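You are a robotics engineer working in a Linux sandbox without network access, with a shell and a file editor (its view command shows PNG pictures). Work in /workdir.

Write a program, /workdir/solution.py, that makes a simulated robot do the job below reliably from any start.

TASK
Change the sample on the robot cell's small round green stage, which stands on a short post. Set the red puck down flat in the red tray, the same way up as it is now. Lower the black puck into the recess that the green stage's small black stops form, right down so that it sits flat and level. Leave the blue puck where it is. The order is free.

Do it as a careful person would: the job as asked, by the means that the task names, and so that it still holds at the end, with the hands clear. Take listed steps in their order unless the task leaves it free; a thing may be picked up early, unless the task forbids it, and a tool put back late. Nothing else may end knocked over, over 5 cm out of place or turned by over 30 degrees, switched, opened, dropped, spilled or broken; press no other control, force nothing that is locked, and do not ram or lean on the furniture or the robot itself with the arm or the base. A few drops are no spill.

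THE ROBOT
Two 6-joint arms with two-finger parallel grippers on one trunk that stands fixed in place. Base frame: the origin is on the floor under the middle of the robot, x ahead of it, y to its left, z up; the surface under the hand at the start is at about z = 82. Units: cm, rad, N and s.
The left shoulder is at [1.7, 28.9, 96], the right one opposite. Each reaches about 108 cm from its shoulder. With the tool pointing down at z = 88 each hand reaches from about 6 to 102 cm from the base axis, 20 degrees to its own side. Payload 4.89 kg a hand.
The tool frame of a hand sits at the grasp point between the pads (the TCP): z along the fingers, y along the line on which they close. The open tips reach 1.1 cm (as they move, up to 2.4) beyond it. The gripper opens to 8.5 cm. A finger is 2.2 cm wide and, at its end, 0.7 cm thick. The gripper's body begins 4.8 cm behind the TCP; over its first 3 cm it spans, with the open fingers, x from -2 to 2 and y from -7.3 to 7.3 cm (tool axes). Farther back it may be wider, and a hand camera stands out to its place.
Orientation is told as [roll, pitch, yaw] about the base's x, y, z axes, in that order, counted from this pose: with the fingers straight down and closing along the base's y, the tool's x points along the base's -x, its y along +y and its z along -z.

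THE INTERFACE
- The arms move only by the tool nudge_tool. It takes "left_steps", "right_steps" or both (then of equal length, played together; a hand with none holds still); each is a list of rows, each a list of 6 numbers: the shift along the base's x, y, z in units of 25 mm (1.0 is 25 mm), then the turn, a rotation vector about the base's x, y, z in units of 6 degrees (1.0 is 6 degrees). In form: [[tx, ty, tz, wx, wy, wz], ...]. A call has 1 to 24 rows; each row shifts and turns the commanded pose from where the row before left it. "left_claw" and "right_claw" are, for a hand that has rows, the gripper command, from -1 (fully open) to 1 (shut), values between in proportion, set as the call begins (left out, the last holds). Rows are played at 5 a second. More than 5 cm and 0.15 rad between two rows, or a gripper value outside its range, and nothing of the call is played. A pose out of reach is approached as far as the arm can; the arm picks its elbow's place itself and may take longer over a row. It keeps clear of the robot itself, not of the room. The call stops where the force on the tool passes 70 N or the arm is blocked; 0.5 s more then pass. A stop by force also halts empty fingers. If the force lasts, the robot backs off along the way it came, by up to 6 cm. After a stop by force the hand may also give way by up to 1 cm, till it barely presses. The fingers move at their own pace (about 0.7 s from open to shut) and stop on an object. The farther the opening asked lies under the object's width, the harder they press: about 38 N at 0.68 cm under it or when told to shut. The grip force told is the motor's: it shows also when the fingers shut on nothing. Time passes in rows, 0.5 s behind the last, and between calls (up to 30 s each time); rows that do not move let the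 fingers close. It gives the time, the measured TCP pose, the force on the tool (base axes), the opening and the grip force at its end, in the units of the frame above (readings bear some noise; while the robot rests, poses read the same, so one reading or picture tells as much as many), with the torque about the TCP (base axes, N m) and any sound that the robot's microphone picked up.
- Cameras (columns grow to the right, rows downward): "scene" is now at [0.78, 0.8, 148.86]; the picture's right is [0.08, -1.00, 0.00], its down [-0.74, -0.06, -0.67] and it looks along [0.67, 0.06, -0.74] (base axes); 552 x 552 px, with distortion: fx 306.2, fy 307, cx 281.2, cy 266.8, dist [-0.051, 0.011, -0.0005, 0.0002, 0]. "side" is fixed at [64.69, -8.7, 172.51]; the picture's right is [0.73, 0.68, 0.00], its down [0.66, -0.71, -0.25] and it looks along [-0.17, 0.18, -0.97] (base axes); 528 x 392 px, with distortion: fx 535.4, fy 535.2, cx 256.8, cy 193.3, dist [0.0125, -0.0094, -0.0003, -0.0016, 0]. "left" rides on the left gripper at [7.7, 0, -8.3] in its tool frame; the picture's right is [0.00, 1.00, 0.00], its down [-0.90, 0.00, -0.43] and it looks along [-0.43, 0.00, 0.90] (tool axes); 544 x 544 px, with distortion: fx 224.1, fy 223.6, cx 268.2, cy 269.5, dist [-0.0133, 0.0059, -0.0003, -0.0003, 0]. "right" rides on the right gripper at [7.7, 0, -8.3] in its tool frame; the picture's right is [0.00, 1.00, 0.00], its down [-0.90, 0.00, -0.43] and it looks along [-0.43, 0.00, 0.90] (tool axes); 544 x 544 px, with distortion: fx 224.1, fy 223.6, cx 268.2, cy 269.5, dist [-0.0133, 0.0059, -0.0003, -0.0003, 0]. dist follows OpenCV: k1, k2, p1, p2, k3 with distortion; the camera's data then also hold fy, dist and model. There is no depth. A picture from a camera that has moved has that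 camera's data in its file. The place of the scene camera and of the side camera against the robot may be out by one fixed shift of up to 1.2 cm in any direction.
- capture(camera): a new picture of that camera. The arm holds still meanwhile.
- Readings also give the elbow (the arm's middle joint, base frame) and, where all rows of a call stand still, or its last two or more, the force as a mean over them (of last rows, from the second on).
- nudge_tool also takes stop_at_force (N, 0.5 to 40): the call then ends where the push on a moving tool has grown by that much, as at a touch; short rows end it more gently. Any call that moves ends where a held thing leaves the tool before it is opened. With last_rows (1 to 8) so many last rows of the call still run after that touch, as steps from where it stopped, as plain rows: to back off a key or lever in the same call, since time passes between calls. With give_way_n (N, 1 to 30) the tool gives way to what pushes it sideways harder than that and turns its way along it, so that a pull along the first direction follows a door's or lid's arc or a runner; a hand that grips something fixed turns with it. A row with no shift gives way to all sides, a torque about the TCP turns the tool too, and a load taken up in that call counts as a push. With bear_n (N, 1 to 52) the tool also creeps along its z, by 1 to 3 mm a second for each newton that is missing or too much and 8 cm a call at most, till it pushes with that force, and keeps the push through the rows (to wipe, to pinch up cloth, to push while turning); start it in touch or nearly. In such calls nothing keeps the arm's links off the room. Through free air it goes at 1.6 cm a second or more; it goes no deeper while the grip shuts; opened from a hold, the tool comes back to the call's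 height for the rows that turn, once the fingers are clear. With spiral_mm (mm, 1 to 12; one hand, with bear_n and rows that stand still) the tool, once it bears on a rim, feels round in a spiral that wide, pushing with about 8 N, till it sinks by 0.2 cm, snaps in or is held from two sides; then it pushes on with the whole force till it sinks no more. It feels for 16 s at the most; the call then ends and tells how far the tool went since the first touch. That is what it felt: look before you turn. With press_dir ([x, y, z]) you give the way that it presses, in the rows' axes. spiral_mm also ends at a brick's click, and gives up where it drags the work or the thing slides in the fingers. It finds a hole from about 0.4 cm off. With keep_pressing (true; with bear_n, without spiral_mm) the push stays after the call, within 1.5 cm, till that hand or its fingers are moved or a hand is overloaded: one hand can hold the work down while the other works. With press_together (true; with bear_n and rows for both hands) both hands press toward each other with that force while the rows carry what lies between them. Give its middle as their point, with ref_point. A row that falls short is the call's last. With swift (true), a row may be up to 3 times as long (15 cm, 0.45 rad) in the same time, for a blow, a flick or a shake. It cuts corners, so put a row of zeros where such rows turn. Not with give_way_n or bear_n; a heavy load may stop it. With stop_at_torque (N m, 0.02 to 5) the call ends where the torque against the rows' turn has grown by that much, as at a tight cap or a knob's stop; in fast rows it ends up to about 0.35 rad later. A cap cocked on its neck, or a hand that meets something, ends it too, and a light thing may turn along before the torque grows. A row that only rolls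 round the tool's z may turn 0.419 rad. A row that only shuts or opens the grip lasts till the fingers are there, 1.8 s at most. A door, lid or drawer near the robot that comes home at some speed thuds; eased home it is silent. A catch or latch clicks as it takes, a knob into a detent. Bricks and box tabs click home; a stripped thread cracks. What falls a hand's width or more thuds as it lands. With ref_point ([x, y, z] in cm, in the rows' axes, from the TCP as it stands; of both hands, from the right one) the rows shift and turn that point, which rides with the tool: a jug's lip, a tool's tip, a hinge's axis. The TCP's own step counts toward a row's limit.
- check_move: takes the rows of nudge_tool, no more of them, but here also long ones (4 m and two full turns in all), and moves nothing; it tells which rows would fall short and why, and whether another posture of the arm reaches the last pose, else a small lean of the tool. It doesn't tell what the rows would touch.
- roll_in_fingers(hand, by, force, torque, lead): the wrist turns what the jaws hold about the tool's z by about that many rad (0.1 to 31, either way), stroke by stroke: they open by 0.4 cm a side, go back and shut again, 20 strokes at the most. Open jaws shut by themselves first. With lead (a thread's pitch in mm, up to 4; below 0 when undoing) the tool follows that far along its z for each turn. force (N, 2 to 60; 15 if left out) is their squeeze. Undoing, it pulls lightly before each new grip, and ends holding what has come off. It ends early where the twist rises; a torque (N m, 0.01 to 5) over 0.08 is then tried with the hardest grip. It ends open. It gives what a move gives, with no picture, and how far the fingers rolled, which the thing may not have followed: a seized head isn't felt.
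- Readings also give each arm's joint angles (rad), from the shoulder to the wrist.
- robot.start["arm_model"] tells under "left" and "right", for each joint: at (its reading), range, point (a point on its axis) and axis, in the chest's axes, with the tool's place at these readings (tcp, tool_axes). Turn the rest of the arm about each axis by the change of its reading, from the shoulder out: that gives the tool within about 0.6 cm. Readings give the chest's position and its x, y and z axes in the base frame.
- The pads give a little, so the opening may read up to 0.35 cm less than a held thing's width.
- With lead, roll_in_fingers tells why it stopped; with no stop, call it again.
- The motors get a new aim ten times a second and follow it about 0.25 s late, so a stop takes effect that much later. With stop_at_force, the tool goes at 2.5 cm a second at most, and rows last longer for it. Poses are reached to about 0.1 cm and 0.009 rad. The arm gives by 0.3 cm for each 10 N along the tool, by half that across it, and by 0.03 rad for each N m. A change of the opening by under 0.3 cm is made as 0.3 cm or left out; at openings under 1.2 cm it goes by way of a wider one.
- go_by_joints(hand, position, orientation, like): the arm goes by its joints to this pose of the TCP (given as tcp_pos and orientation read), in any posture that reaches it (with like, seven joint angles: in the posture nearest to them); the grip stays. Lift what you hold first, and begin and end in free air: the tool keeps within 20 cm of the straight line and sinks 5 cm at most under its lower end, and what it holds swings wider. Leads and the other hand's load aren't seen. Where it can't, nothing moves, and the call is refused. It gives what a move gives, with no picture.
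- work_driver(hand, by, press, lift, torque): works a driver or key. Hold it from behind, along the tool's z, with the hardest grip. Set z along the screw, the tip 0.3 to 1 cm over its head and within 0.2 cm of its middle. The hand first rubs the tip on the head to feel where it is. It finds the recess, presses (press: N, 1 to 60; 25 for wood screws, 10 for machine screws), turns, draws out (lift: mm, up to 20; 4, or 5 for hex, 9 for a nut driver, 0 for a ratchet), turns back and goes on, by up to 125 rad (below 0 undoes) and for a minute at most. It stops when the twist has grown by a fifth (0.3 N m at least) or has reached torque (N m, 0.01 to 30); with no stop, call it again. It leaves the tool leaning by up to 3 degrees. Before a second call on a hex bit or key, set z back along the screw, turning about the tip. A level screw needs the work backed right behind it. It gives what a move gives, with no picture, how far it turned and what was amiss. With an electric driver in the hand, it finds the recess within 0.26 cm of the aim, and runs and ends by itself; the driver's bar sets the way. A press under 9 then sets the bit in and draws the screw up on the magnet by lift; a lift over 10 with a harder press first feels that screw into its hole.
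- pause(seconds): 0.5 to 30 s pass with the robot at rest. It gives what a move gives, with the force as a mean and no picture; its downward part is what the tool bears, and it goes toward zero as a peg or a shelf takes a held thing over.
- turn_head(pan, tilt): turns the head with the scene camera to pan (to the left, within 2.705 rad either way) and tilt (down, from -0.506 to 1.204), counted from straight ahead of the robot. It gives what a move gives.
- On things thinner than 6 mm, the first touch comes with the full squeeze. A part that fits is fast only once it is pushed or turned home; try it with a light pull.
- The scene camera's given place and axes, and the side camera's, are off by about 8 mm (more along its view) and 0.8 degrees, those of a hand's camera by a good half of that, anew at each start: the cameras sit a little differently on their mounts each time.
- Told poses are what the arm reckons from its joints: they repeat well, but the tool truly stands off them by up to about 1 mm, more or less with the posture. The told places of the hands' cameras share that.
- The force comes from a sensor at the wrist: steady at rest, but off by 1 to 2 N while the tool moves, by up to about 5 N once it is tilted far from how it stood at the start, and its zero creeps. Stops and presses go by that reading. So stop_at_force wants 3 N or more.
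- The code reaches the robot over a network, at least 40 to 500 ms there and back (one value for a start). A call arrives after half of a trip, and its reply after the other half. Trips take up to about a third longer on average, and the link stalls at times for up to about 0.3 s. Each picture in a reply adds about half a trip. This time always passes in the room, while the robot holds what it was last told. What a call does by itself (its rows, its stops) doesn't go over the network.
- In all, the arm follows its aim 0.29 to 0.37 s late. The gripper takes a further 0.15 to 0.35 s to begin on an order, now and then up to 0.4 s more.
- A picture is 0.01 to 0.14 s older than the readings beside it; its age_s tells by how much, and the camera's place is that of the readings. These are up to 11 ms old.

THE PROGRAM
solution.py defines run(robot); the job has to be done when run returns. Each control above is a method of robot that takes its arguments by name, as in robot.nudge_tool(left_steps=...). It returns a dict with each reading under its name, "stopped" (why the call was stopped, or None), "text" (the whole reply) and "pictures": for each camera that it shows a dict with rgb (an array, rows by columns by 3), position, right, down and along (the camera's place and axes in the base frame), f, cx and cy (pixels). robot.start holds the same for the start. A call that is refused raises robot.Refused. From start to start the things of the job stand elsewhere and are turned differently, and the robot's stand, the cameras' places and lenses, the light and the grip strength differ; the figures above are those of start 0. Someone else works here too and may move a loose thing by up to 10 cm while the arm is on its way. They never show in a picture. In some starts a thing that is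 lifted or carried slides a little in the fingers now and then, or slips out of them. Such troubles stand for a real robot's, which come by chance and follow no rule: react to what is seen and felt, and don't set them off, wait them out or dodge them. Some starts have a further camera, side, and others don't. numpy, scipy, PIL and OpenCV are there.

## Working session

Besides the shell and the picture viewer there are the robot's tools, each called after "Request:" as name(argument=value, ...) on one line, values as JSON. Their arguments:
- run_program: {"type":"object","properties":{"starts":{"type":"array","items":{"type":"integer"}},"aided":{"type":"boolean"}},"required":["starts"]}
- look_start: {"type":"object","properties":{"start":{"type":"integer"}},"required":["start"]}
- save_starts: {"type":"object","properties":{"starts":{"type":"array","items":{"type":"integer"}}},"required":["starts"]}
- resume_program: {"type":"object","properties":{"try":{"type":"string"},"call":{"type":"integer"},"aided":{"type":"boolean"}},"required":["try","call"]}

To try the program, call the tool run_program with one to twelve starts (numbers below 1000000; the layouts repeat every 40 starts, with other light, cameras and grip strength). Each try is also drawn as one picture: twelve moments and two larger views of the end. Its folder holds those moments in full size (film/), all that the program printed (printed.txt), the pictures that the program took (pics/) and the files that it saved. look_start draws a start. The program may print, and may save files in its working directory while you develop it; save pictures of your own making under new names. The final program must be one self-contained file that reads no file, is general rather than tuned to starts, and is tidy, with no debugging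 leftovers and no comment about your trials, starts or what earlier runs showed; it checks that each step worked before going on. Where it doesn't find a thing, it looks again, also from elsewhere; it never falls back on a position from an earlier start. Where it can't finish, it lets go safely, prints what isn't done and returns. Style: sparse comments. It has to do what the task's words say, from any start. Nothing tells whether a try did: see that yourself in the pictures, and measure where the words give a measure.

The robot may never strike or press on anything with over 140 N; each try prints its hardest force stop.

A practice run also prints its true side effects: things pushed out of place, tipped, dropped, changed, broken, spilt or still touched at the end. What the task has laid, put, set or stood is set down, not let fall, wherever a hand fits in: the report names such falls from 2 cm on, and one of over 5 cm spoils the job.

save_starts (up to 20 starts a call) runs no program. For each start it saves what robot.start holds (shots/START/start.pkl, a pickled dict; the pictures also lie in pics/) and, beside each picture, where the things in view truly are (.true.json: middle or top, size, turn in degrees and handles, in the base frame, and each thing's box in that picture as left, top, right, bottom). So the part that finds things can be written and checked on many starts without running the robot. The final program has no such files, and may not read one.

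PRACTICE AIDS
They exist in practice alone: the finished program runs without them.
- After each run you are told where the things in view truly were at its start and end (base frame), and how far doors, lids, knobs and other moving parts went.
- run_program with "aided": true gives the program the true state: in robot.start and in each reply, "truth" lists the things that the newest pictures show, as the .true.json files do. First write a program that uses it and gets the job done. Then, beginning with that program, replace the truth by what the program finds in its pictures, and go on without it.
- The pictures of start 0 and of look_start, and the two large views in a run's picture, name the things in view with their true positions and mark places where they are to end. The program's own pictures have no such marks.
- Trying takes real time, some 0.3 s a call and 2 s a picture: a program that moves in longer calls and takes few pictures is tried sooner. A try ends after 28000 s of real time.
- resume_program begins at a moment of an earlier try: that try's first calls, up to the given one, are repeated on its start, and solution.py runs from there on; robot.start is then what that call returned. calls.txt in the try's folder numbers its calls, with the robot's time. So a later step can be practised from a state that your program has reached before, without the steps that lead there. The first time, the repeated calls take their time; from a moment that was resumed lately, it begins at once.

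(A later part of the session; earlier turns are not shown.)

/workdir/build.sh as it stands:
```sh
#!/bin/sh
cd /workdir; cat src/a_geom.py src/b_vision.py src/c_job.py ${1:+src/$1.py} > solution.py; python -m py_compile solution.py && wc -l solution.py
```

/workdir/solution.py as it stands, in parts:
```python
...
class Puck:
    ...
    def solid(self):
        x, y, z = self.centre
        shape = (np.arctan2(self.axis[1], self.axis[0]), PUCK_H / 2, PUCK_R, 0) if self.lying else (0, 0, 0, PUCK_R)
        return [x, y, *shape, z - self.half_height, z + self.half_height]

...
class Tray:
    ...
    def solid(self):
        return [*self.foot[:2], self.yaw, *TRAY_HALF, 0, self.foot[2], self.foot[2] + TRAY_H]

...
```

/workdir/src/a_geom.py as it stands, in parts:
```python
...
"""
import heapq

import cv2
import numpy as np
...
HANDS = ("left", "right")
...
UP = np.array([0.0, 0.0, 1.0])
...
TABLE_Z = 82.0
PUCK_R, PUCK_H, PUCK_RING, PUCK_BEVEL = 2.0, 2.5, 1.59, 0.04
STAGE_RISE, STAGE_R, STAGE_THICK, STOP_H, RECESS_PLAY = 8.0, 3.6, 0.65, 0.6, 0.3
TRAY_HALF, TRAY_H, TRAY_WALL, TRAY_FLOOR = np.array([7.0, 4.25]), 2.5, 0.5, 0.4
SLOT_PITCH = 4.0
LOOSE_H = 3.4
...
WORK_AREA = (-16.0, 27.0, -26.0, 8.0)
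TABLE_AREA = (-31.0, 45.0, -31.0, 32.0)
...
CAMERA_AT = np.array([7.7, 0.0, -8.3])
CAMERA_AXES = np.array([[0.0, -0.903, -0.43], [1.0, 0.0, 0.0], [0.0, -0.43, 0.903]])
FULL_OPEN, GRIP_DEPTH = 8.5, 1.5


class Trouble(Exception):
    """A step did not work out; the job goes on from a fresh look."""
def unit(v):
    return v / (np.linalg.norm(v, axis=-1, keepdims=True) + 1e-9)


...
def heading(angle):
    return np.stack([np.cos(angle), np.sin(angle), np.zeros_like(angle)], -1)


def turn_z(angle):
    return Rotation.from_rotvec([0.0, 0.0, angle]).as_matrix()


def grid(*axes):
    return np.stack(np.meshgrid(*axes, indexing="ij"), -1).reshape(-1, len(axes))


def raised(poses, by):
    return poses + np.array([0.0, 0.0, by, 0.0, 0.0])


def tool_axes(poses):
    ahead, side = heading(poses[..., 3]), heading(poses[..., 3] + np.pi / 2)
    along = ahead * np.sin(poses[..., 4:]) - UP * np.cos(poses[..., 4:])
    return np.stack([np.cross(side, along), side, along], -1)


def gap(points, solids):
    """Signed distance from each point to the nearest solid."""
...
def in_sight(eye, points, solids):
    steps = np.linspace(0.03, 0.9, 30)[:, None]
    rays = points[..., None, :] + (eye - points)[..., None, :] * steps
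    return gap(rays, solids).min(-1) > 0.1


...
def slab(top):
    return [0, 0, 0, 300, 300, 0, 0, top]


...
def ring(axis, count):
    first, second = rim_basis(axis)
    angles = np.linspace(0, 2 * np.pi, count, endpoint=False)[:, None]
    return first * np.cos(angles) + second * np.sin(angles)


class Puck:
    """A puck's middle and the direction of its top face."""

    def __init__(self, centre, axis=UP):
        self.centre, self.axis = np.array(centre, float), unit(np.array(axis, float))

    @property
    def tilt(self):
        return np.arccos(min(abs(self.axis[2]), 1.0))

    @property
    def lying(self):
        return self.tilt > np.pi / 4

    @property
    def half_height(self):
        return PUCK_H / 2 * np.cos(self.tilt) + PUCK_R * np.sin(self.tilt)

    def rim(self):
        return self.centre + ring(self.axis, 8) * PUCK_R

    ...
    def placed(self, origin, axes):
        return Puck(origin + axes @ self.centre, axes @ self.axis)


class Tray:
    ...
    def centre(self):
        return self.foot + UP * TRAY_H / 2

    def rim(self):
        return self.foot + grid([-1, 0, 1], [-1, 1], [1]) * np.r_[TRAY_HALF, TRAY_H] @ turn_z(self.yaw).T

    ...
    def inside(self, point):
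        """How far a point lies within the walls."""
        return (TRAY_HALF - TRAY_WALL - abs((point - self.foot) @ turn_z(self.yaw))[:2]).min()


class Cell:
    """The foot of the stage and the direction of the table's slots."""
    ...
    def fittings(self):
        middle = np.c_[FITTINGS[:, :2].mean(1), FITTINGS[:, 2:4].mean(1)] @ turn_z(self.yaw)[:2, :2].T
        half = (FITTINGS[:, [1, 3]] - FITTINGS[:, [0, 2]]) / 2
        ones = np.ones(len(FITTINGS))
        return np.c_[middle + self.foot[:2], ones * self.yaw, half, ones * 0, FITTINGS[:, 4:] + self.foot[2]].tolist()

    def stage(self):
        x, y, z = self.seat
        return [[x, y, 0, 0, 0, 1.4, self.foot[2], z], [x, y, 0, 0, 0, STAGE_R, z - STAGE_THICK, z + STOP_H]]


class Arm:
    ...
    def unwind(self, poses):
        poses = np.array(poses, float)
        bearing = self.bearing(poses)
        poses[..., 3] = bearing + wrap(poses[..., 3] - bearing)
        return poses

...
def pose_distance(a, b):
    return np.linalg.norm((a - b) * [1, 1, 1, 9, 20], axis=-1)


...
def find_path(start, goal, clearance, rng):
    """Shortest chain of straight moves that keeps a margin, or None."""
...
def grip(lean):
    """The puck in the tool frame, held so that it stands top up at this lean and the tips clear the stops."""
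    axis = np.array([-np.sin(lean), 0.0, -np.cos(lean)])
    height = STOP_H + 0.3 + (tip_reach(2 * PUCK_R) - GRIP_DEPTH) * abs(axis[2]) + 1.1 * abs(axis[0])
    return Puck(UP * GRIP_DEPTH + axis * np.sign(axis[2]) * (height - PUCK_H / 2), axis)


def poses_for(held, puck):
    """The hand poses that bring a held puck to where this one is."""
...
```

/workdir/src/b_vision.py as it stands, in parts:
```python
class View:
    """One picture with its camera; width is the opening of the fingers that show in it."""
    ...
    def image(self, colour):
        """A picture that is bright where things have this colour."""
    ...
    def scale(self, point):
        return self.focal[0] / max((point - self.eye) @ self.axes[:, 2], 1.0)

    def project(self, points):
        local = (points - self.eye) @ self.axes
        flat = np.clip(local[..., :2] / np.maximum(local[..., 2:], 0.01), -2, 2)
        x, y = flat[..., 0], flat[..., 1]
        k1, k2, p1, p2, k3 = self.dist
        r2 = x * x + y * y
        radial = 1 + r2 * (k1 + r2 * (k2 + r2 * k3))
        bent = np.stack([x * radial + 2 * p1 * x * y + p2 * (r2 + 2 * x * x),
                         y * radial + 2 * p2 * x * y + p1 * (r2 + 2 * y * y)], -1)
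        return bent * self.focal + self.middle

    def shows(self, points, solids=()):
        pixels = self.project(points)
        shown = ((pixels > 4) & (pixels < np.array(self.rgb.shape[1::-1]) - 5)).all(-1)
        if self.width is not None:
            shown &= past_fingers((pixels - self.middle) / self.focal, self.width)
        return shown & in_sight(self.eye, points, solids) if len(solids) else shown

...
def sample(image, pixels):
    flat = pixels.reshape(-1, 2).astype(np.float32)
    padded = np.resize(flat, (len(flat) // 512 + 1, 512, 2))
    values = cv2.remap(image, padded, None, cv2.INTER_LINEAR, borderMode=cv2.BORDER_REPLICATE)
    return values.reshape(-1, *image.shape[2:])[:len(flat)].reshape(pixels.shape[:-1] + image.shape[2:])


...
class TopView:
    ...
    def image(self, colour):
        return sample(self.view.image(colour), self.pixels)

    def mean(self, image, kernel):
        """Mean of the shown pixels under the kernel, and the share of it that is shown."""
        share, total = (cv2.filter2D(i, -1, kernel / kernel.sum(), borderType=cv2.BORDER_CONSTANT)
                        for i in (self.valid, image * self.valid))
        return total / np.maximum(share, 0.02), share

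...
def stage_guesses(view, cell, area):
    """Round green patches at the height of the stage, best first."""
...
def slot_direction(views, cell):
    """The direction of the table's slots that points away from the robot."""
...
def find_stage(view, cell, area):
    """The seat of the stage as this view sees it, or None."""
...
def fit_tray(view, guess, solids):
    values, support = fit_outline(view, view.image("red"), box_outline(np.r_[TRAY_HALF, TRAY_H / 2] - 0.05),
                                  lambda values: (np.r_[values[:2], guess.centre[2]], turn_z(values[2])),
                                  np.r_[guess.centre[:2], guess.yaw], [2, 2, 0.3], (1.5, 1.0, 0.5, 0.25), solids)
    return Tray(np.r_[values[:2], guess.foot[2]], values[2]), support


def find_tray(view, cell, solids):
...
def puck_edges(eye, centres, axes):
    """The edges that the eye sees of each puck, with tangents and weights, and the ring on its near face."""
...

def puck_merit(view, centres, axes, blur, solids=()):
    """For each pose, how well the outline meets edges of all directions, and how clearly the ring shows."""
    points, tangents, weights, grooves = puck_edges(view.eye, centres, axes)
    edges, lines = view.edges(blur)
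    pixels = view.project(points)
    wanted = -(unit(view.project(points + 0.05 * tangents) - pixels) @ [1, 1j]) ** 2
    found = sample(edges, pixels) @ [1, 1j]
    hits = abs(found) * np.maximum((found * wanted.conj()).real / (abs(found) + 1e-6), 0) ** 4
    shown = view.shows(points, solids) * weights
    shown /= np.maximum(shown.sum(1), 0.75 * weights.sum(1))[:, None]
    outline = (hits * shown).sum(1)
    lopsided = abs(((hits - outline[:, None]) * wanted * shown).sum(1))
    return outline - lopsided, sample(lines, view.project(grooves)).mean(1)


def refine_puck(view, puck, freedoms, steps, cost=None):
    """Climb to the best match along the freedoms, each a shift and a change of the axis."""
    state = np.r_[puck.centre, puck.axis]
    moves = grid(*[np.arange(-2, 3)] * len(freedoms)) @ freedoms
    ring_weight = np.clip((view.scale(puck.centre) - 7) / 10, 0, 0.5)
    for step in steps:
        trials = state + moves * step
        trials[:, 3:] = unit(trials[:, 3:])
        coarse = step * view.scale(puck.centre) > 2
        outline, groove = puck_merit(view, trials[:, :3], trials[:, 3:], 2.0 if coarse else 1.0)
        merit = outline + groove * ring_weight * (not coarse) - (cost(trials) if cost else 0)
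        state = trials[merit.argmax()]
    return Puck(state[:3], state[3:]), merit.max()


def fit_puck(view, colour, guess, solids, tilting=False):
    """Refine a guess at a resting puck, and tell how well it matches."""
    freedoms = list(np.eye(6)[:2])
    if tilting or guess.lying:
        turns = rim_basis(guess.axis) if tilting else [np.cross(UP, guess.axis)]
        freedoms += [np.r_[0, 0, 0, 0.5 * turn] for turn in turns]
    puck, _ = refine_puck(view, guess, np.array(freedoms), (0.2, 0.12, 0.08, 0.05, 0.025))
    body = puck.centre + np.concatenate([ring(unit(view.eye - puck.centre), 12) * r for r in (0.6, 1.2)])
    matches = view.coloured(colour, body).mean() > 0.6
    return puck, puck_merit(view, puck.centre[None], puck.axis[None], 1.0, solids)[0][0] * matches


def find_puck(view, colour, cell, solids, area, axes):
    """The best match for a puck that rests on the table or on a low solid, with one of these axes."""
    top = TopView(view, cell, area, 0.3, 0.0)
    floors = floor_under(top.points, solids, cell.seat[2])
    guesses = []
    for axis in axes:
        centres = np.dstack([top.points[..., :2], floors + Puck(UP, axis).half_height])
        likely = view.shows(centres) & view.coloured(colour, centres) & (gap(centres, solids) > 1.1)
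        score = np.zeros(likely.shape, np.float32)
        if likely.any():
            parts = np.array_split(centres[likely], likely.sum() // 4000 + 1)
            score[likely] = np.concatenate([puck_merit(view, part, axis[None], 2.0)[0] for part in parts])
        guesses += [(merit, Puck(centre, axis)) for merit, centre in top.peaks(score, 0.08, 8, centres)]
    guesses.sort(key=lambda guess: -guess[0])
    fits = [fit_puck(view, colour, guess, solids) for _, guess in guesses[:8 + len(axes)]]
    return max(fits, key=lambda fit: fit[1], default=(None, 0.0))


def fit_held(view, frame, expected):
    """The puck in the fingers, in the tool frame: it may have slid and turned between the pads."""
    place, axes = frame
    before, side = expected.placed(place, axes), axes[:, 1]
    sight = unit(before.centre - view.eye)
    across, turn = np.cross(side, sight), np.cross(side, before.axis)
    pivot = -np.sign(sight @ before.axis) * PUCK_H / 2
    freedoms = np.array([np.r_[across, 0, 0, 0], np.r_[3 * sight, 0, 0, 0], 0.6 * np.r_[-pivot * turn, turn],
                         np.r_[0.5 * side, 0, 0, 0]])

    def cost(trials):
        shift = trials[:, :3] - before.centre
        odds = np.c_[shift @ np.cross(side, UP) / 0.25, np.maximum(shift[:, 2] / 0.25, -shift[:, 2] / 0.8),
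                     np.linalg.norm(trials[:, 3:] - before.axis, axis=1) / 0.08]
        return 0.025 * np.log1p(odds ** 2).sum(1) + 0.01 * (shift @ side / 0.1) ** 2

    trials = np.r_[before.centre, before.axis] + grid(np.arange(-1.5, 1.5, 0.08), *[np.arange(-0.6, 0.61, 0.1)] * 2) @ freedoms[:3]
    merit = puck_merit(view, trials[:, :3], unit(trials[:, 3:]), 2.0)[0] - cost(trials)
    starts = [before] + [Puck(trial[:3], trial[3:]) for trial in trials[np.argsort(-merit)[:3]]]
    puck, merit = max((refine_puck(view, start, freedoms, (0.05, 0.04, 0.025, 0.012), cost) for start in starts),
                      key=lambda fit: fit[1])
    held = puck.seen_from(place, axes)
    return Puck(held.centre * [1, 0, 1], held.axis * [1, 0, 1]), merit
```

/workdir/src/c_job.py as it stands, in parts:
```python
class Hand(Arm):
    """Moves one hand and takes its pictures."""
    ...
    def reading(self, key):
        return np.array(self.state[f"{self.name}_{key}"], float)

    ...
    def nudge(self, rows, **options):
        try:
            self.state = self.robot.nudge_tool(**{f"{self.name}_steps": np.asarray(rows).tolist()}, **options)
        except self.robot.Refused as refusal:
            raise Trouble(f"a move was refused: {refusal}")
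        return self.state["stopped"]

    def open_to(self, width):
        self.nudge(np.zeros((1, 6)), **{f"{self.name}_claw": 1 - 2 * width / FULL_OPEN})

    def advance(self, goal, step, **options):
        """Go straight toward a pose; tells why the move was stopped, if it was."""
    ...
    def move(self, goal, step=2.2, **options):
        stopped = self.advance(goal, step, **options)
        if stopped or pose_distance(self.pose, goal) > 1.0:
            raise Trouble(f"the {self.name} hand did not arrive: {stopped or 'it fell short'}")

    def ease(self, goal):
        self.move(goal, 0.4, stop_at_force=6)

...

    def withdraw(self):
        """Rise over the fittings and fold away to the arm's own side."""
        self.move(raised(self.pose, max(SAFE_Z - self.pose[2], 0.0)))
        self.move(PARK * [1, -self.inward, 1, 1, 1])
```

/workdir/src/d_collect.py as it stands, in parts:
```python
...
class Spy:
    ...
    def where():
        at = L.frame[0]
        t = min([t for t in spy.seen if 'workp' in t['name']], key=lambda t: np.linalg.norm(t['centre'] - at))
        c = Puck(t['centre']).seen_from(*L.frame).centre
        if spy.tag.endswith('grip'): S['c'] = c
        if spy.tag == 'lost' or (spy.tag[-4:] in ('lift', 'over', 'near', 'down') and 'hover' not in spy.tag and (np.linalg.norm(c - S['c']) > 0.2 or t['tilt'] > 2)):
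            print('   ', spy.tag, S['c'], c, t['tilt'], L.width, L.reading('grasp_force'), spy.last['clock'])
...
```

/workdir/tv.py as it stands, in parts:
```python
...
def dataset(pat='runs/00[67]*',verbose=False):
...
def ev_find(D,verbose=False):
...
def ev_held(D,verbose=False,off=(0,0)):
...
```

```bash
cd /workdir && python - <<'E'
s=open('src/b_vision.py').read()
a,b=s.index('def puck_merit'),s.index('def refine_puck')
s=s[:a]+'''def puck_merit(view, colour, centres, axes, blur, solids=()):
    """For each pose, how well the outline meets edges of all directions, and how clearly the ring shows."""
    points, tangents, weights, grooves = puck_edges(view.eye, centres, axes)
    edges, lines = view.edges(blur)
    pixels = view.project(points)
    wanted = -(unit(view.project(points + 0.05 * tangents) - pixels) @ [1, 1j]) ** 2
    found = sample(edges, pixels) @ [1, 1j]
    hits = abs(found) * np.maximum((found * wanted.conj()).real / (abs(found) + 1e-6), 0) ** 3
    if colour == "black":
        dark, outward = view.image(colour), 1.5 * unit(pixels - view.project(centres)[:, None])
        hits *= np.where(sample(dark, pixels - outward) > sample(dark, pixels + outward), 1, 0.55)
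    shown = view.shows(points, solids) * weights
    shown /= np.maximum(shown.sum(1), 0.75 * weights.sum(1))[:, None]
    outline = (hits * shown).sum(1)
    # Slots and corners match a round outline in two or four directions only.
    angular = sum(abs(((hits - outline[:, None]) * wanted ** order * shown).sum(1)) for order in (1, 2))
    return outline - 0.7 * angular, sample(lines, view.project(grooves)).mean(1)


'''+s[b:]
s=s.replace('def refine_puck(view, puck,','def refine_puck(view, colour, puck,').replace('puck_merit(view, trials[:, :3], trials','puck_merit(view, colour, trials[:, :3], trials')
s=s.replace('refine_puck(view, guess,','refine_puck(view, colour, guess,').replace('puck_merit(view, puck.centre','puck_merit(view, colour, puck.centre').replace('puck_merit(view, part,','puck_merit(view, colour, part,')
s=s.replace('puck_merit(view, trials[:, :3], unit','puck_merit(view, None, trials[:, :3], unit').replace('refine_puck(view, start,','refine_puck(view, None, start,')
s=s.replace('return 0.025 * np.log1p(odds ** 2).sum(1) + 0.01','return np.log1p(odds ** 2) @ [0.025, 0.025, 0.06] + 0.01')
open('src/b_vision.py','w').write(s)
s=open('src/a_geom.py').read()
s=s.replace('2.0, 2.5, 1.59, 0.04','2.0, 2.5, 1.59, 0.033')
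s=s.replace('FULL_OPEN, GRIP_DEPTH = 8.5, 1.5\n','''FULL_OPEN, OPENINGS, SHUT, GRIP_DEPTH = 8.5, (5.5, 4.8), 2.8, 1.5
SAFE_Z, PARK, HOVER = 122.0, np.array([32.0, 38.0, 126.0, 0.0, 0.0]), 5.0
FAINT, SURE = 0.2, 0.33
''')
open('src/a_geom.py','w').write(s)
E
cat >> src/c_job.py <<'E'


class Job:
    def __init__(self, robot):
        self.robot, self.rng = robot, np.random.default_rng(0)
        self.hand, self.spare = (Hand(robot, name) for name in HANDS)
        self.cell, self.things = None, {}
        self.carried = self.held = None
        self.exit_height = 0.0
        self.set_down, self.fallen = set(), set()

    def solids(self, but=None):
        loose = [solid for name, thing in self.things.items() if name != but for solid in thing.solids()]
        return self.cell.fittings() + self.cell.stage() + loose

    def clearance(self, poses):
        """For free moves, which also stay above whatever may have been put on the table."""
        return self.hand.clearance(poses, self.hand.width, self.solids() + [slab(TABLE_Z + LOOSE_H)], self.held)

    def travel(self, goal):
        path = find_path(self.hand.pose, goal, self.clearance, self.rng)
        if path is None:
            raise Trouble("there is no free way for the hand")
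        for pose in path:
            self.hand.move(pose)

    def look(self, target, distance, earlier):
        """A steep view of the target, if possible with the hand turned otherwise than in the earlier poses."""
        count, draw = 800, self.rng.uniform
        poses = np.c_[np.zeros((count, 3)), self.hand.bearing(target) + draw(-2, 2, count), draw(-0.4, 0.6, count)]
        axes = tool_axes(poses)
        rays = np.einsum("nij,nj->ni", axes @ CAMERA_AXES, unit(draw([-0.2, -0.45, 1], [0.2, -0.05, 1], (count, 3))))
        stretch = 1 + draw(0, 1, count) ** 3
        eyes = target - rays * distance * stretch[:, None]
        poses[:, :3] = eyes - axes @ CAMERA_AT
        free = self.clearance(poses) > 2
        if not free.any():
            raise Trouble("there is no room to look")
        hidden = 1 - in_sight(eyes[:, None], target + ring(UP, 6) * PUCK_R + UP * PUCK_R, self.solids()).mean(1)
        cost = 0.015 * pose_distance(poses, self.hand.pose) + 2.5 * rays[:, 2] + 3 * stretch + 3 * hidden
        cost += sum(np.exp(-((poses[:, 3] - pose[3]) / 0.8) ** 2) for pose in earlier)
        earlier.append(poses[free][cost[free].argmin()])
        self.travel(earlier[-1])
        return self.hand.view()

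    def find_cell(self):
        """Find the stage from high up, first where the fixed cameras suggest it."""
        room, area = Cell([0, 0, TABLE_Z], 0.0), (40, 115, -65, 65)
        views = [View(picture) for name, picture in self.robot.start["pictures"].items() if name not in HANDS]
        guesses = sorted((guess for view in views for guess in stage_guesses(view, room, area)), key=lambda g: -g[0])
        lookouts = [(np.clip(np.arctan2(spot[1], spot[0]), -0.2, 0.4), 50) for _, spot in guesses[:1]]
        self.spare.withdraw()
        self.hand.rise_to(SAFE_Z)
        for bearing, reach in lookouts + [(0.05, 54), (0.35, 52), (-0.2, 56), (0.1, 44)]:
            self.hand.move(np.r_[heading(np.array(bearing))[:2] * reach, SAFE_Z, bearing, 0.35])
            view = self.hand.view()
            seat = find_stage(view, room, area)
            if seat is not None:
                self.cell = Cell(np.r_[seat[:2], TABLE_Z], 0.0)
                self.cell.yaw = slot_direction(views + [view], self.cell)
                return
        raise Trouble("the green stage was not found")

    def calibrate(self):
        """Measure the stage and the mount of the hand's camera together."""
        sightings, earlier = [], []
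        for distance in (30, 22, 17, 16, 19, 25, 17, 21):
            view = self.look(self.cell.seat, distance, earlier)
            seat = find_stage(view, self.cell, (-11, 11, -11, 11))
            sightings += [] if seat is None else [(view, seat)]
            if len(sightings) < 4:
                continue
            seat, mount, scatter = calibrate(sightings)
            if scatter < 2:
                views = [view.mount(mount) for view, _ in sightings]
                self.hand.mount, self.hand.calibrated = mount, True
                self.cell.foot = seat - UP * STAGE_RISE
                self.cell.yaw = slot_direction(views, self.cell)
                for view in reversed(views):
                    self.track(view, only_missing=True)
                return
        raise Trouble("the views of the stage do not agree")

    def screens(self, but):
        return self.solids(but) + (self.held.placed(*self.hand.frame).solids() if self.held else [])

    def search(self, view, name):
        if name == "tray":
            return find_tray(view, self.cell, self.screens(name))
        area = TABLE_AREA if name in self.fallen else WORK_AREA
        found = find_puck(view, name, self.cell, self.screens(name), area, [UP])
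        if name in self.fallen and found[1] < SURE + 0.15:
            lying = find_puck(view, name, self.cell, self.screens(name), area, heading(np.radians(np.arange(0, 180, 20))))
            found = max(found, lying, key=lambda fit: fit[1])
        return found

    def track(self, view, only_missing=False):
        """Bring the loose things up to date with a view; tells whether any is not where it was."""
        changed = False
        for name in ("tray", "red", "blue", "black"):
            known = self.things.get(name)
            if name == self.carried or known and (only_missing or view.shows(known.rim(), self.screens(name)).mean() < 0.7):
                continue
            if known:
                seen, merit = (fit_tray(view, known, self.screens(name)) if name == "tray" else
                               fit_puck(view, name, known, self.screens(name)))
                if merit > FAINT and np.linalg.norm(seen.rim() - known.rim(), axis=1).max() < 0.6:
                    self.things[name] = seen if view.centred(seen.centre) else known
                    continue
                del self.things[name]
            seen, merit = self.search(view, name)
            if merit > SURE:
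                self.things[name] = seen
            changed |= bool(known) or merit > SURE
        return changed

    def locate(self, name):
        """Look over the table until the thing shows clearly, or faintly at one place from two sides."""
        spots = np.array([[9, -15, 0], [-5, -13, 0], [0, -2, 4], [16, -19, 0], [13, -4, 0], [5, -21, 0]])
        if name in self.fallen:
            spots = np.r_[spots[[2, 1, 0]], grid([-20, 0, 22], [-22, -2, 18], [0])]
        earlier = []
        for spot in self.cell.foot + spots @ turn_z(self.cell.yaw).T:
            if name in self.things:
                break
            with suppress(Trouble):
                seen, merit = self.search(self.look(spot, 23, earlier), name)
                if FAINT < merit <= SURE:
                    first, (seen, merit) = seen, self.search(self.look(seen.centre, 17, earlier[-1:]), name)
                    merit += 0.08 * (merit > FAINT and np.linalg.norm(seen.centre - first.centre) < 0.4)
                if merit > SURE:
                    self.things[name] = seen
        return name in self.things

    def need(self, name):
        if not self.locate(name):
            raise Trouble(f"the {'red tray' if name == 'tray' else name + ' puck'} was not found")
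        return self.things[name]

    def goals(self, colour):
        if colour == "black":
            return [Puck(self.cell.seat + UP * PUCK_H / 2)]
        tray = self.need("tray")
        return [Puck(tray.foot + heading(tray.yaw) * along + UP * (TRAY_FLOOR + PUCK_H / 2)) for along in (0, -3, 3)]

    def free_spots(self, axes):
        """Pucks at open places on the table, near the stage."""
        points = self.cell.points((-12, 17, -12, 13), SLOT_PITCH, 0.3)
        points = points[gap(points, self.solids()) > 3.5]
        nearest = points[np.argsort(np.linalg.norm(points - self.cell.foot, axis=1))[:8]]
        return [Puck(np.r_[point[:2], TABLE_Z + Puck(UP, axis).half_height], axis) for point in nearest for axis in axes]

    def best_pose(self, hand, held, pucks, colour):
        """How good, with what opening and in what pose the hand can bring its load to one of these pucks."""
        solids = self.solids(colour) + [slab(TABLE_Z)]
        # The grip itself keeps the tips off the floor and the stops.
        beside = [solid for solid in solids if solid[7] > pucks[0].centre[2] - 0.4]
        best = -9.0, None, None
        for rank, puck in enumerate(pucks):
            poses = hand.unwind(poses_for(held, puck))
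            for narrowing, width in enumerate(OPENINGS):
                toll = 0.4 * narrowing + 0.3 * (rank > 0)
                if len(poses) and best[0] < ROOM_ENOUGH - 0.2 - toll:
                    gaps = [hand.clearance(raised(poses, by), width, solids, None, beside) for by in (0, HOVER / 2, HOVER)]
                    merit = np.minimum(np.min(gaps, 0), ROOM_ENOUGH) - toll / 2
                    merit -= 0.04 * (abs(poses[:, 3] - hand.bearing(poses)) + 2 * abs(poses[:, 3] - hand.pose[3]))
                    best = max(best, (merit.max(), width, poses[merit.argmax()]), key=lambda option: option[0])
        return best

    def plan_grip(self, hand, colour, goals):
        puck, best = self.things[colour], (-9.0, None, None, None)
        for lean in sorted(np.radians(np.arange(-180, 180, 5)), key=abs):
            held, toll = grip(lean), 0.3 * abs(np.sin(lean)) + 2 * max(abs(np.sin(lean)) - 0.42, 0)
            if best[0] < ROOM_ENOUGH - toll and any(len(poses_for(held, goal)) for goal in goals):
                merit, width, pose = self.best_pose(hand, held, [puck], colour)
                if merit - toll > best[0]:
                    merit = min(merit, self.best_pose(hand, held, goals, colour)[0]) - toll
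                    best = max(best, (merit, width, pose, held), key=lambda option: option[0])
        return best

    def approach(self, colour):
        """Hover over a puck, ready to take it; gives None where things have changed meanwhile."""
        goals = self.goals(colour)
        puck = self.need(colour)
        self.locate("blue")
        merit, width, pose, held = self.plan_grip(self.hand, colour, goals)
        if merit < -1.2:
            raise Trouble(f"no hand can get at the {colour} puck")
        self.travel(raised(pose, HOVER))
        if self.track(self.hand.view()):
            return None
        pose[:3] += self.things[colour].centre - puck.centre
        self.hand.open_to(width)
        return pose, held

    def pick(self, colour):
        for _ in range(6):
            if ready := self.approach(colour):
                break
        else:
            raise Trouble(f"the {colour} puck does not stay put")
        pose, held = ready
        self.exit_height = pose[2] + HOVER
        self.hand.ease(pose)
        self.hand.open_to(SHUT)
        del self.things[colour]
        self.set_down.discard(colour)
        if not self.hand.gripping:
            raise Trouble(f"the fingers missed the {colour} puck")
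        self.carried, self.held = colour, held
        self.back_out()

    def aim(self, goals):
        """Measure the puck in the fingers, and give the opening and the pose that set it down."""
        merit, width, pose = self.best_pose(self.hand, self.held, goals, self.carried)
        if merit < -0.8:
            raise Trouble(f"there is no room to set the {self.carried} puck down")
        return width, pose

    def inspect_load(self):
        if not self.hand.gripping:
            raise Trouble(f"the {self.carried} puck has left the fingers")
        view = self.hand.view()
        held, merit = fit_held(view, self.hand.frame, self.held)
        if merit > FAINT:
            self.held = held
        return view

    def place(self):
        colour = self.carried
        for _ in range(5):
            self.travel(raised(self.aim(self.goals(colour))[1], HOVER))
            if not self.track(self.inspect_load()):
                break
        goals = self.goals(colour)
        width, pose = self.aim(goals)
        self.exit_height = pose[2] + HOVER
        for _ in range(3):
            self.hand.ease(raised(pose, 1.3))
            self.inspect_load()
            width, pose = self.aim(goals)
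            self.hand.ease(raised(pose, 1.0))
            if self.hand.advance(raised(pose, -0.6), 0.15, stop_at_force=4) is None:
                raise Trouble(f"the {colour} puck met no ground")
            self.inspect_load()
            width, pose = self.aim(goals)
            if self.hand.pose[2] - pose[2] < STOP_H / 2:
                break
        else:
            raise Trouble(f"the {colour} puck does not go down")
        self.things[colour] = self.held.placed(*self.hand.frame)
        self.things[colour] = Puck(np.r_[self.things[colour].centre[:2], goals[0].centre[2]])
        self.hand.open_to(width)
        self.carried = self.held = None
        self.set_down.add(colour)
        self.back_out()

    def back_out(self):
        self.hand.rise_to(self.exit_height, 1.0)
        self.exit_height = 0.0

    def in_place(self, colour):
        if colour not in self.set_down:
            return False
        view = self.look(self.need(colour).centre, 17, [])
        self.track(view)
        puck, merit = fit_puck(view, colour, self.need(colour), self.solids(colour), tilting=True)
        if colour == "red":
            room = self.need("tray").inside(puck.centre) - PUCK_R + 0.3
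        else:
            room = RECESS_PLAY - abs((puck.centre - self.cell.seat) @ turn_z(self.cell.yaw))[:2].max()
        return merit > FAINT and room > 0 and puck.tilt < 0.1

    def recover(self):
        self.hand.state = self.robot.pause(seconds=1.0)
        if self.carried and not self.hand.gripping:
            self.fallen.add(self.carried)
            self.carried = self.held = None
        if not self.carried:
            self.hand.open_to(OPENINGS[0])
        self.back_out()

    def work(self):
        """Carry on from the state of things; tells whether all is in place."""
        if self.cell is None:
            self.find_cell()
        if not self.hand.calibrated:
            self.calibrate()
        if not self.carried:
            self.open_steps = [colour for colour in ("red", "black") if not self.in_place(colour)]
            if not self.open_steps:
                return True
            self.pick(self.open_steps[0])
        self.place()
        return False


def run(robot):
    job = Job(robot)
    for _ in range(10):
        try:
            if job.work():
                print("done")
                break
        except Trouble as trouble:
            print(trouble)
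            with suppress(Trouble):
                job.recover()
E
python - <<'E'
s=open('/workdir/src/c_job.py').read()
s=s.replace('''    @property
    def frame(self):''','''    @property
    def gripping(self):
        return abs(self.width - 2 * PUCK_R) < 0.45 and self.reading("grasp_force") > 1

    @property
    def frame(self):''')
s=s.replace('''    def withdraw(self):''','''    def rise_to(self, height, step=2.2):
        if self.pose[2] < height - 0.2:
            self.move(raised(self.pose, height - self.pose[2]), step)

    def withdraw(self):''').replace("self.move(raised(self.pose, max(SAFE_Z - self.pose[2], 0.0)))","self.rise_to(SAFE_Z)")
s=s.replace('''    def open_to(self, width):
        self.nudge(''','''    def open_to(self, width):
        if abs(self.width - width) > 0.2:
            self.nudge(''')
s=s.replace('''        self.travel(raised(pose, HOVER))
        if self.track(self.hand.view()):
            return None
        pose[:3] += self.things[colour].centre - puck.centre
        self.hand.open_to(width)
''','''        self.hand.open_to(width)
        self.travel(raised(pose, HOVER))
        if self.track(self.hand.view()):
            return None
        pose[:3] += self.things[colour].centre - puck.centre
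''')
open('/workdir/src/c_job.py','w').write(s)
s=open('/workdir/src/a_geom.py').read()
s=s.replace('import heapq\n','import heapq\nfrom contextlib import suppress\n').replace('FAINT, SURE = 0.2, 0.33\n','ROOM_ENOUGH = 1.5\nFAINT, SURE = 0.2, 0.33\n')
open('/workdir/src/a_geom.py','w').write(s)
s=open('/workdir/src/b_vision.py').read()
s=s.replace('''    def project(self, points):''','''    def centred(self, point):
        return unit(point - self.eye) @ self.axes[:, 2] > 0.85 and self.scale(point) > 8

    def project(self, points):''')
s=s.replace("return Tray(np.r_[values[:2], guess.foot[2]], values[2]), support","return Tray(np.r_[values[:2], guess.foot[2]], values[2]), support - 0.4")
open('/workdir/src/b_vision.py','w').write(s)
E
cat > src/d_spy.py <<'E'


import pickle, functools, time
np.set_printoptions(precision=2, suppress=True, linewidth=200)
TRACE = []
class Spy:
    def __init__(self, robot):
        self.r, self.start, self.Refused, self.log, self.last, self.stack = robot, robot.start, robot.Refused, [], robot.start, ['']
    def note(self, *a): TRACE.append(f"{self.last['clock']:6.1f} " + ' ' * len(self.stack) + ' '.join(map(str, a)))
    def __getattr__(self, name):
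        def call(**kw):
            self.last = r = getattr(self.r, name)(**kw); h = 'right' if 'right_steps' in kw else 'left'
            extra = [l for l in r['text'].splitlines() if not l.startswith(('left', 'right', 'clock', 'chest', 'head'))]
            self.note('.', name[:5], h[0], r[h + '_tcp_pos'], r[h + '_orientation'], r[h + '_grip_width'], r[h + '_grasp_force'], r[h + '_force'], extra or '')
            return r
        return call
    def capture(self, camera):
        r = self.r.capture(camera=camera)
        p = dict(r['pictures'][camera]); p['rgb'] = cv2.imencode('.png', p['rgb'])[1]
        self.log.append(('/'.join(self.stack), camera, p, {k: v for k, v in self.last.items() if k != 'pictures'}, r.get('truth')))
        self.note('PIC', len(self.log) - 1, [(t['centre'], t['tilt']) for t in r.get('truth') or [] if 'workp' in t['name']])
        return r
def show(x):
    if isinstance(x, Puck): return f'Puck({x.centre},{x.axis})'
    if isinstance(x, Tray): return f'Tray({x.foot},{np.degrees(x.yaw):.1f})'
    if isinstance(x, tuple): return '(' + ', '.join(map(show, x)) + ')'
    if isinstance(x, (float, np.floating)): return f'{x:.2f}'
    return 'view' if isinstance(x, View) else str(x)
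def traced(f):
    @functools.wraps(f)
    def g(*a, **k):
        tag = f.__name__ + ''.join(':' + x for x in a if isinstance(x, str))
        SPY.stack.append(tag); t = time.process_time()
        try: r = f(*a, **k)
        except Trouble as e:
            SPY.stack.pop(); SPY.note(tag, 'TROUBLE', e); raise
        SPY.stack.pop(); SPY.note(tag, '->', show(r), f'[{time.process_time() - t:.1f}s]'); return r
    return g
for n in ('find_stage', 'calibrate', 'fit_held'): globals()[n] = traced(globals()[n])
_fp, _ft = fit_puck, fit_tray
fit_puck = lambda *a, **k: (_fp if SPY.stack[-1].startswith('search') else traced(_fp))(*a, **k)
fit_tray = lambda *a, **k: (_ft if SPY.stack[-1].startswith('search') else traced(_ft))(*a, **k)
for n in ('find_cell', 'calibrate', 'search', 'track', 'plan_grip', 'approach', 'pick', 'place', 'in_place', 'recover', 'touch_down', 'examine', 'let_go', 'swap_hands'):
    if hasattr(Job, n): setattr(Job, n, traced(getattr(Job, n)))
_run = run
def run(robot):
    global SPY
    SPY = Spy(robot)
    try: _run(SPY)
    finally:
        pickle.dump(SPY.log, open('log.pkl', 'wb')); open('trace.txt', 'w').write('\n'.join(TRACE))
E
./build.sh d_spy; cat > t5.py <<'E'
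from tv import *
D=list(dataset()); print(ev_find(D)); print(ev_held(D)); print(ev_held(D,off=(0.3,0.5))); print(ev_held(D,off=(-0.4,0.3)))
E
python t5.py
```

```text
1205 solution.py
true min 0.17 p10 0.32 med 0.43 | false max 0.23 med 0.15 | err med 0.086 max 16.56
held mean [0.18 0.64 0.14] sd [0.61 0.55 0.57] max [1.45 2.01 2.12] score min 0.36 mean 0.705
held mean [0.65 0.85 0.08] sd [1.56 2.34 0.68] max [ 8.93 14.6   2.15] score min 0.34 mean 0.674
held mean [-0.07  0.84  0.21] sd [0.78 0.62 0.63] max [1.88 2.06 2.15] score min 0.33 mean 0.676
```

Request:
run_program(starts=[6,16,17,18], aided=true)

```text
start 6: the program ran to its end; ended at 406 s after 213 calls; force stops 0; side effects: none; picture: runs/008_start6/film.png
truly, at the start (base frame, cm): round workpiece middle [73.7, -8.5, 91.2], turned -5.0 degrees; reject tray top [66.7, -22.9, 82.4], turned 85.0 degrees; round workpiece middle [76.2, -16.3, 83.2], turned -24.0 degrees; first cell pick-up nest top [73.7, -8.5, 90.0], turned -5.0 degrees; reject tray middle [66.7, -22.9, 83.2], turned 85.0 degrees; first cell motors button middle [38.1, 9.0, 76.5], slid to -0.0 (shut 0.0, open 0.4); first cell teach button middle [37.7, 3.5, 76.5], slid to -0.0 (shut 0.0, open 0.4); first cell emergency stop middle [33.0, -4.4, 78.8], slid to 0.0 (shut 0.0, open 1.0); first cell master button middle [39.3, -4.9, 76.5], slid to -0.0 (shut 0.0, open 0.4); first cell home button middle [30.1, 9.7, 76.5], slid to -0.0 (shut 0.0, open 0.4); first cell start button middle [29.7, 4.2, 76.5], slid to -0.0 (shut 0.0, open 0.4); first cell jog plus button middle [30.6, 15.1, 76.5], slid to -0.0 (shut 0.0, open 0.4)
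truly, at the end (base frame, cm): round workpiece middle [73.4, -8.7, 91.2], turned -2.0 degrees; reject tray top [66.7, -22.9, 82.4], turned 85.0 degrees; round workpiece middle [76.2, -16.3, 83.2], turned -24.0 degrees; first cell pick-up nest top [73.7, -8.5, 90.0], turned -5.0 degrees; round workpiece middle [82.0, -25.6, 83.2], turned 20.0 degrees; reject tray middle [66.7, -22.9, 83.2], turned 85.0 degrees; teach pendant middle [102.3, -22.2, 83.7], turned -8.0 degrees
truly, parts that move: first cell motors button slides from 0 (shut) to 4 (open) mm: -0 at the start, -0 to -0 on the way, -0 at the end; first cell teach button slides from 0 (shut) to 4 (open) mm: -0 at the start, -0 to -0 on the way, -0 at the end; first cell emergency stop slides from 0 (shut) to 10 (open) mm: 0 at the start, 0 to 0 on the way, 0 at the end; first cell master button slides from 0 (shut) to 4 (open) mm: -0 at the start, -0 to -0 on the way, -0 at the end; first cell home button slides from 0 (shut) to 4 (open) mm: -0 at the start, -0 to -0 on the way, -0 at the end; first cell start button slides from 0 (shut) to 4 (open) mm: -0 at the start, -0 to -0 on the way, -0 at the end; first cell jog plus button slides from 0 (shut) to 4 (open) mm: -0 at the start, -0 to -0 on the way, -0 at the end; first robot wrist turns from -100 (shut) to 30 (open) degrees: 0 at the start, 0 to 0 on the way, 0 at the end
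the red puck was not found
the red puck was not found
the red puck was not found
the red puck was not found
the red puck was not found
the red puck was not found
the red puck was not found
the red puck was not found
the red puck was not found
the red puck was not found

start 16: the program ran to its end; ended at 355 s after 195 calls; force stops 0; side effects: none; picture: runs/008_start16/film.png
truly, at the start (base frame, cm): round workpiece middle [73.5, 9.8, 91.2], turned 6.0 degrees; reject tray top [69.2, -5.6, 82.4], turned 96.0 degrees; round workpiece middle [81.9, 1.0, 83.2], turned 98.0 degrees; first cell pick-up nest top [73.5, 9.8, 90.0], turned 6.0 degrees; reject tray middle [69.2, -5.6, 83.2], turned 96.0 degrees; first robot wrist middle [82.5, 32.5, 143.0], turned to 0.0 degrees (shut -100.0, open 30.0); first cell motors button middle [35.3, 20.5, 76.5], slid to -0.0 (shut 0.0, open 0.4); first cell teach button middle [35.9, 15.0, 76.5], slid to -0.0 (shut 0.0, open 0.4); first cell master button middle [39.0, 7.0, 76.5], slid to -0.0 (shut 0.0, open 0.4); first cell emergency stop middle [32.8, 6.4, 78.8], slid to 0.0 (shut 0.0, open 1.0)
truly, at the end (base frame, cm): round workpiece middle [73.5, 9.8, 91.2], turned 6.0 degrees; reject tray top [69.2, -5.6, 82.4], turned 96.0 degrees; round workpiece middle [81.9, 1.0, 83.2], turned 98.0 degrees; first cell pick-up nest top [73.5, 9.8, 90.0], turned 6.0 degrees; round workpiece middle [84.8, -5.5, 83.2], turned 31.0 degrees; reject tray middle [69.2, -5.6, 83.2], turned 96.0 degrees; teach pendant middle [104.1, 1.5, 83.7], turned 3.0 degrees
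truly, parts that move: first robot wrist turns from -100 (shut) to 30 (open) degrees: 0 at the start, 0 to 0 on the way, 0 at the end; first cell motors button slides from 0 (shut) to 4 (open) mm: -0 at the start, -0 to -0 on the way, -0 at the end; first cell teach button slides from 0 (shut) to 4 (open) mm: -0 at the start, -0 to -0 on the way, -0 at the end; first cell master button slides from 0 (shut) to 4 (open) mm: -0 at the start, -0 to -0 on the way, -0 at the end; first cell emergency stop slides from 0 (shut) to 10 (open) mm: 0 at the start, 0 to 0 on the way, 0 at the end; first robot turret turns from -70 (shut) to 70 (open) degrees: 0 at the start, 0 to 0 on the way, 0 at the end; first cell start button slides from 0 (shut) to 4 (open) mm: -0 at the start, -0 to -0 on the way, -0 at the end; first robot cell hand turntable turns from 0 (shut) to 360 (open) degrees: 0 at the start, 0 to 0 on the way, 0 at the end
the red puck was not found
the red puck was not found
the red puck was not found
the red puck was not found
the red puck was not found
the red puck was not found
the red puck was not found
the red puck was not found
the red puck was not found
the red puck was not found

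start 17: the program ran to its end; ended at 431 s after 207 calls; force stops 0; side effects: cell1 piece tipped; picture: runs/008_start17/film.png
truly, at the start (base frame, cm): round workpiece middle [69.6, -10.1, 91.2], turned -5.0 degrees; reject tray top [62.5, -24.5, 82.4], turned 85.0 degrees; round workpiece middle [73.5, -18.6, 83.2], turned 109.0 degrees; first cell pick-up nest top [69.6, -10.1, 90.0], turned -5.0 degrees; reject tray middle [62.5, -24.5, 83.2], turned 85.0 degrees; first robot wrist middle [82.5, 10.5, 143.0], turned to 0.0 degrees (shut -100.0, open 30.0)
truly, at the end (base frame, cm): round workpiece middle [62.7, -8.6, 84.0], turned 101.0 degrees; reject tray top [62.5, -24.5, 82.4], turned 85.0 degrees; round workpiece middle [73.5, -18.6, 83.2], turned 109.0 degrees; first cell pick-up nest top [69.6, -10.1, 90.0], turned -5.0 degrees; round workpiece middle [77.9, -27.2, 83.2], turned 20.0 degrees; reject tray middle [62.5, -24.5, 83.2], turned 85.0 degrees; teach pendant middle [98.2, -23.8, 83.7], turned -8.0 degrees
truly, parts that move: first robot wrist turns from -100 (shut) to 30 (open) degrees: 0 at the start, 0 to 0 on the way, 0 at the end; first robot turret turns from -70 (shut) to 70 (open) degrees: 0 at the start, 0 to 0 on the way, 0 at the end; first cell master button slides from 0 (shut) to 4 (open) mm: -0 at the start, -0 to -0 on the way, -0 at the end; first cell teach button slides from 0 (shut) to 4 (open) mm: -0 at the start, -0 to -0 on the way, -0 at the end; first cell emergency stop slides from 0 (shut) to 10 (open) mm: 0 at the start, 0 to 0 on the way, 0 at the end; first cell motors button slides from 0 (shut) to 4 (open) mm: -0 at the start, -0 to -0 on the way, -0 at the end; first cell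 start button slides from 0 (shut) to 4 (open) mm: -0 at the start, -0 to -0 on the way, -0 at the end; first cell home button slides from 0 (shut) to 4 (open) mm: -0 at the start, -0 to -0 on the way, -0 at the end
the red puck was not found
the red puck was not found
the red puck was not found
the red puck was not found
the red puck was not found
the red puck was not found
the red puck was not found
the red puck was not found
the red puck was not found
the red puck was not found

start 18: the program ran to its end; ended at 476 s after 230 calls; force stops 0; side effects: none; picture: runs/008_start18/film.png
truly, at the start (base frame, cm): round workpiece middle [76.3, -1.9, 91.2], turned 3.0 degrees; reject tray top [71.3, -17.1, 82.4], turned 93.0 degrees; round workpiece middle [84.9, -11.1, 83.2], turned -59.0 degrees; first cell pick-up nest top [76.3, -1.9, 90.0], turned 3.0 degrees; first cell motors button middle [38.6, 10.5, 76.5], slid to -0.0 (shut 0.0, open 0.4); first cell teach button middle [38.9, 5.0, 76.5], slid to -0.0 (shut 0.0, open 0.4); first cell master button middle [41.7, -3.1, 76.5], slid to -0.0 (shut 0.0, open 0.4); first cell emergency stop middle [35.4, -3.5, 78.8], slid to 0.0 (shut 0.0, open 1.0); first robot wrist middle [86.2, 20.4, 143.0], turned to 0.0 degrees (shut -100.0, open 30.0); first cell jog plus button middle [30.3, 15.5, 76.5], slid to -0.0 (shut 0.0, open 0.4); first cell home button middle [30.6, 10.0, 76.5], slid to -0.0 (shut 0.0, open 0.4); reject tray middle [71.3, -17.1, 83.2], turned 93.0 degrees; first cell jog minus button middle [30.0, 20.5, 76.5], slid to -0.0 (shut 0.0, open 0.4)
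truly, at the end (base frame, cm): round workpiece middle [76.3, -1.9, 91.2], turned 3.0 degrees; reject tray top [71.3, -17.1, 82.4], turned 93.0 degrees; round workpiece middle [84.9, -11.1, 83.2], turned -59.0 degrees; first cell pick-up nest top [76.3, -1.9, 90.0], turned 3.0 degrees; round workpiece middle [86.8, -17.7, 83.2], turned 28.0 degrees; reject tray middle [71.3, -17.1, 83.2], turned 93.0 degrees; teach pendant middle [106.5, -11.5, 83.7], turned 0.0 degrees
truly, parts that move: first cell motors button slides from 0 (shut) to 4 (open) mm: -0 at the start, -0 to -0 on the way, -0 at the end; first cell teach button slides from 0 (shut) to 4 (open) mm: -0 at the start, -0 to -0 on the way, -0 at the end; first cell master button slides from 0 (shut) to 4 (open) mm: -0 at the start, -0 to -0 on the way, -0 at the end; first cell emergency stop slides from 0 (shut) to 10 (open) mm: 0 at the start, 0 to 0 on the way, 0 at the end; first robot wrist turns from -100 (shut) to 30 (open) degrees: 0 at the start, 0 to 0 on the way, 0 at the end; first cell jog plus button slides from 0 (shut) to 4 (open) mm: -0 at the start, -0 to -0 on the way, -0 at the end; first cell home button slides from 0 (shut) to 4 (open) mm: -0 at the start, -0 to -0 on the way, -0 at the end; first cell jog minus button slides from 0 (shut) to 4 (open) mm: -0 at the start, -0 to -0 on the way, -0 at the end
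the red puck was not found
the red puck was not found
the red puck was not found
the red puck was not found
the red puck was not found
the red puck was not found
the red puck was not found
the red puck was not found
the red puck was not found
the red puck was not found
```

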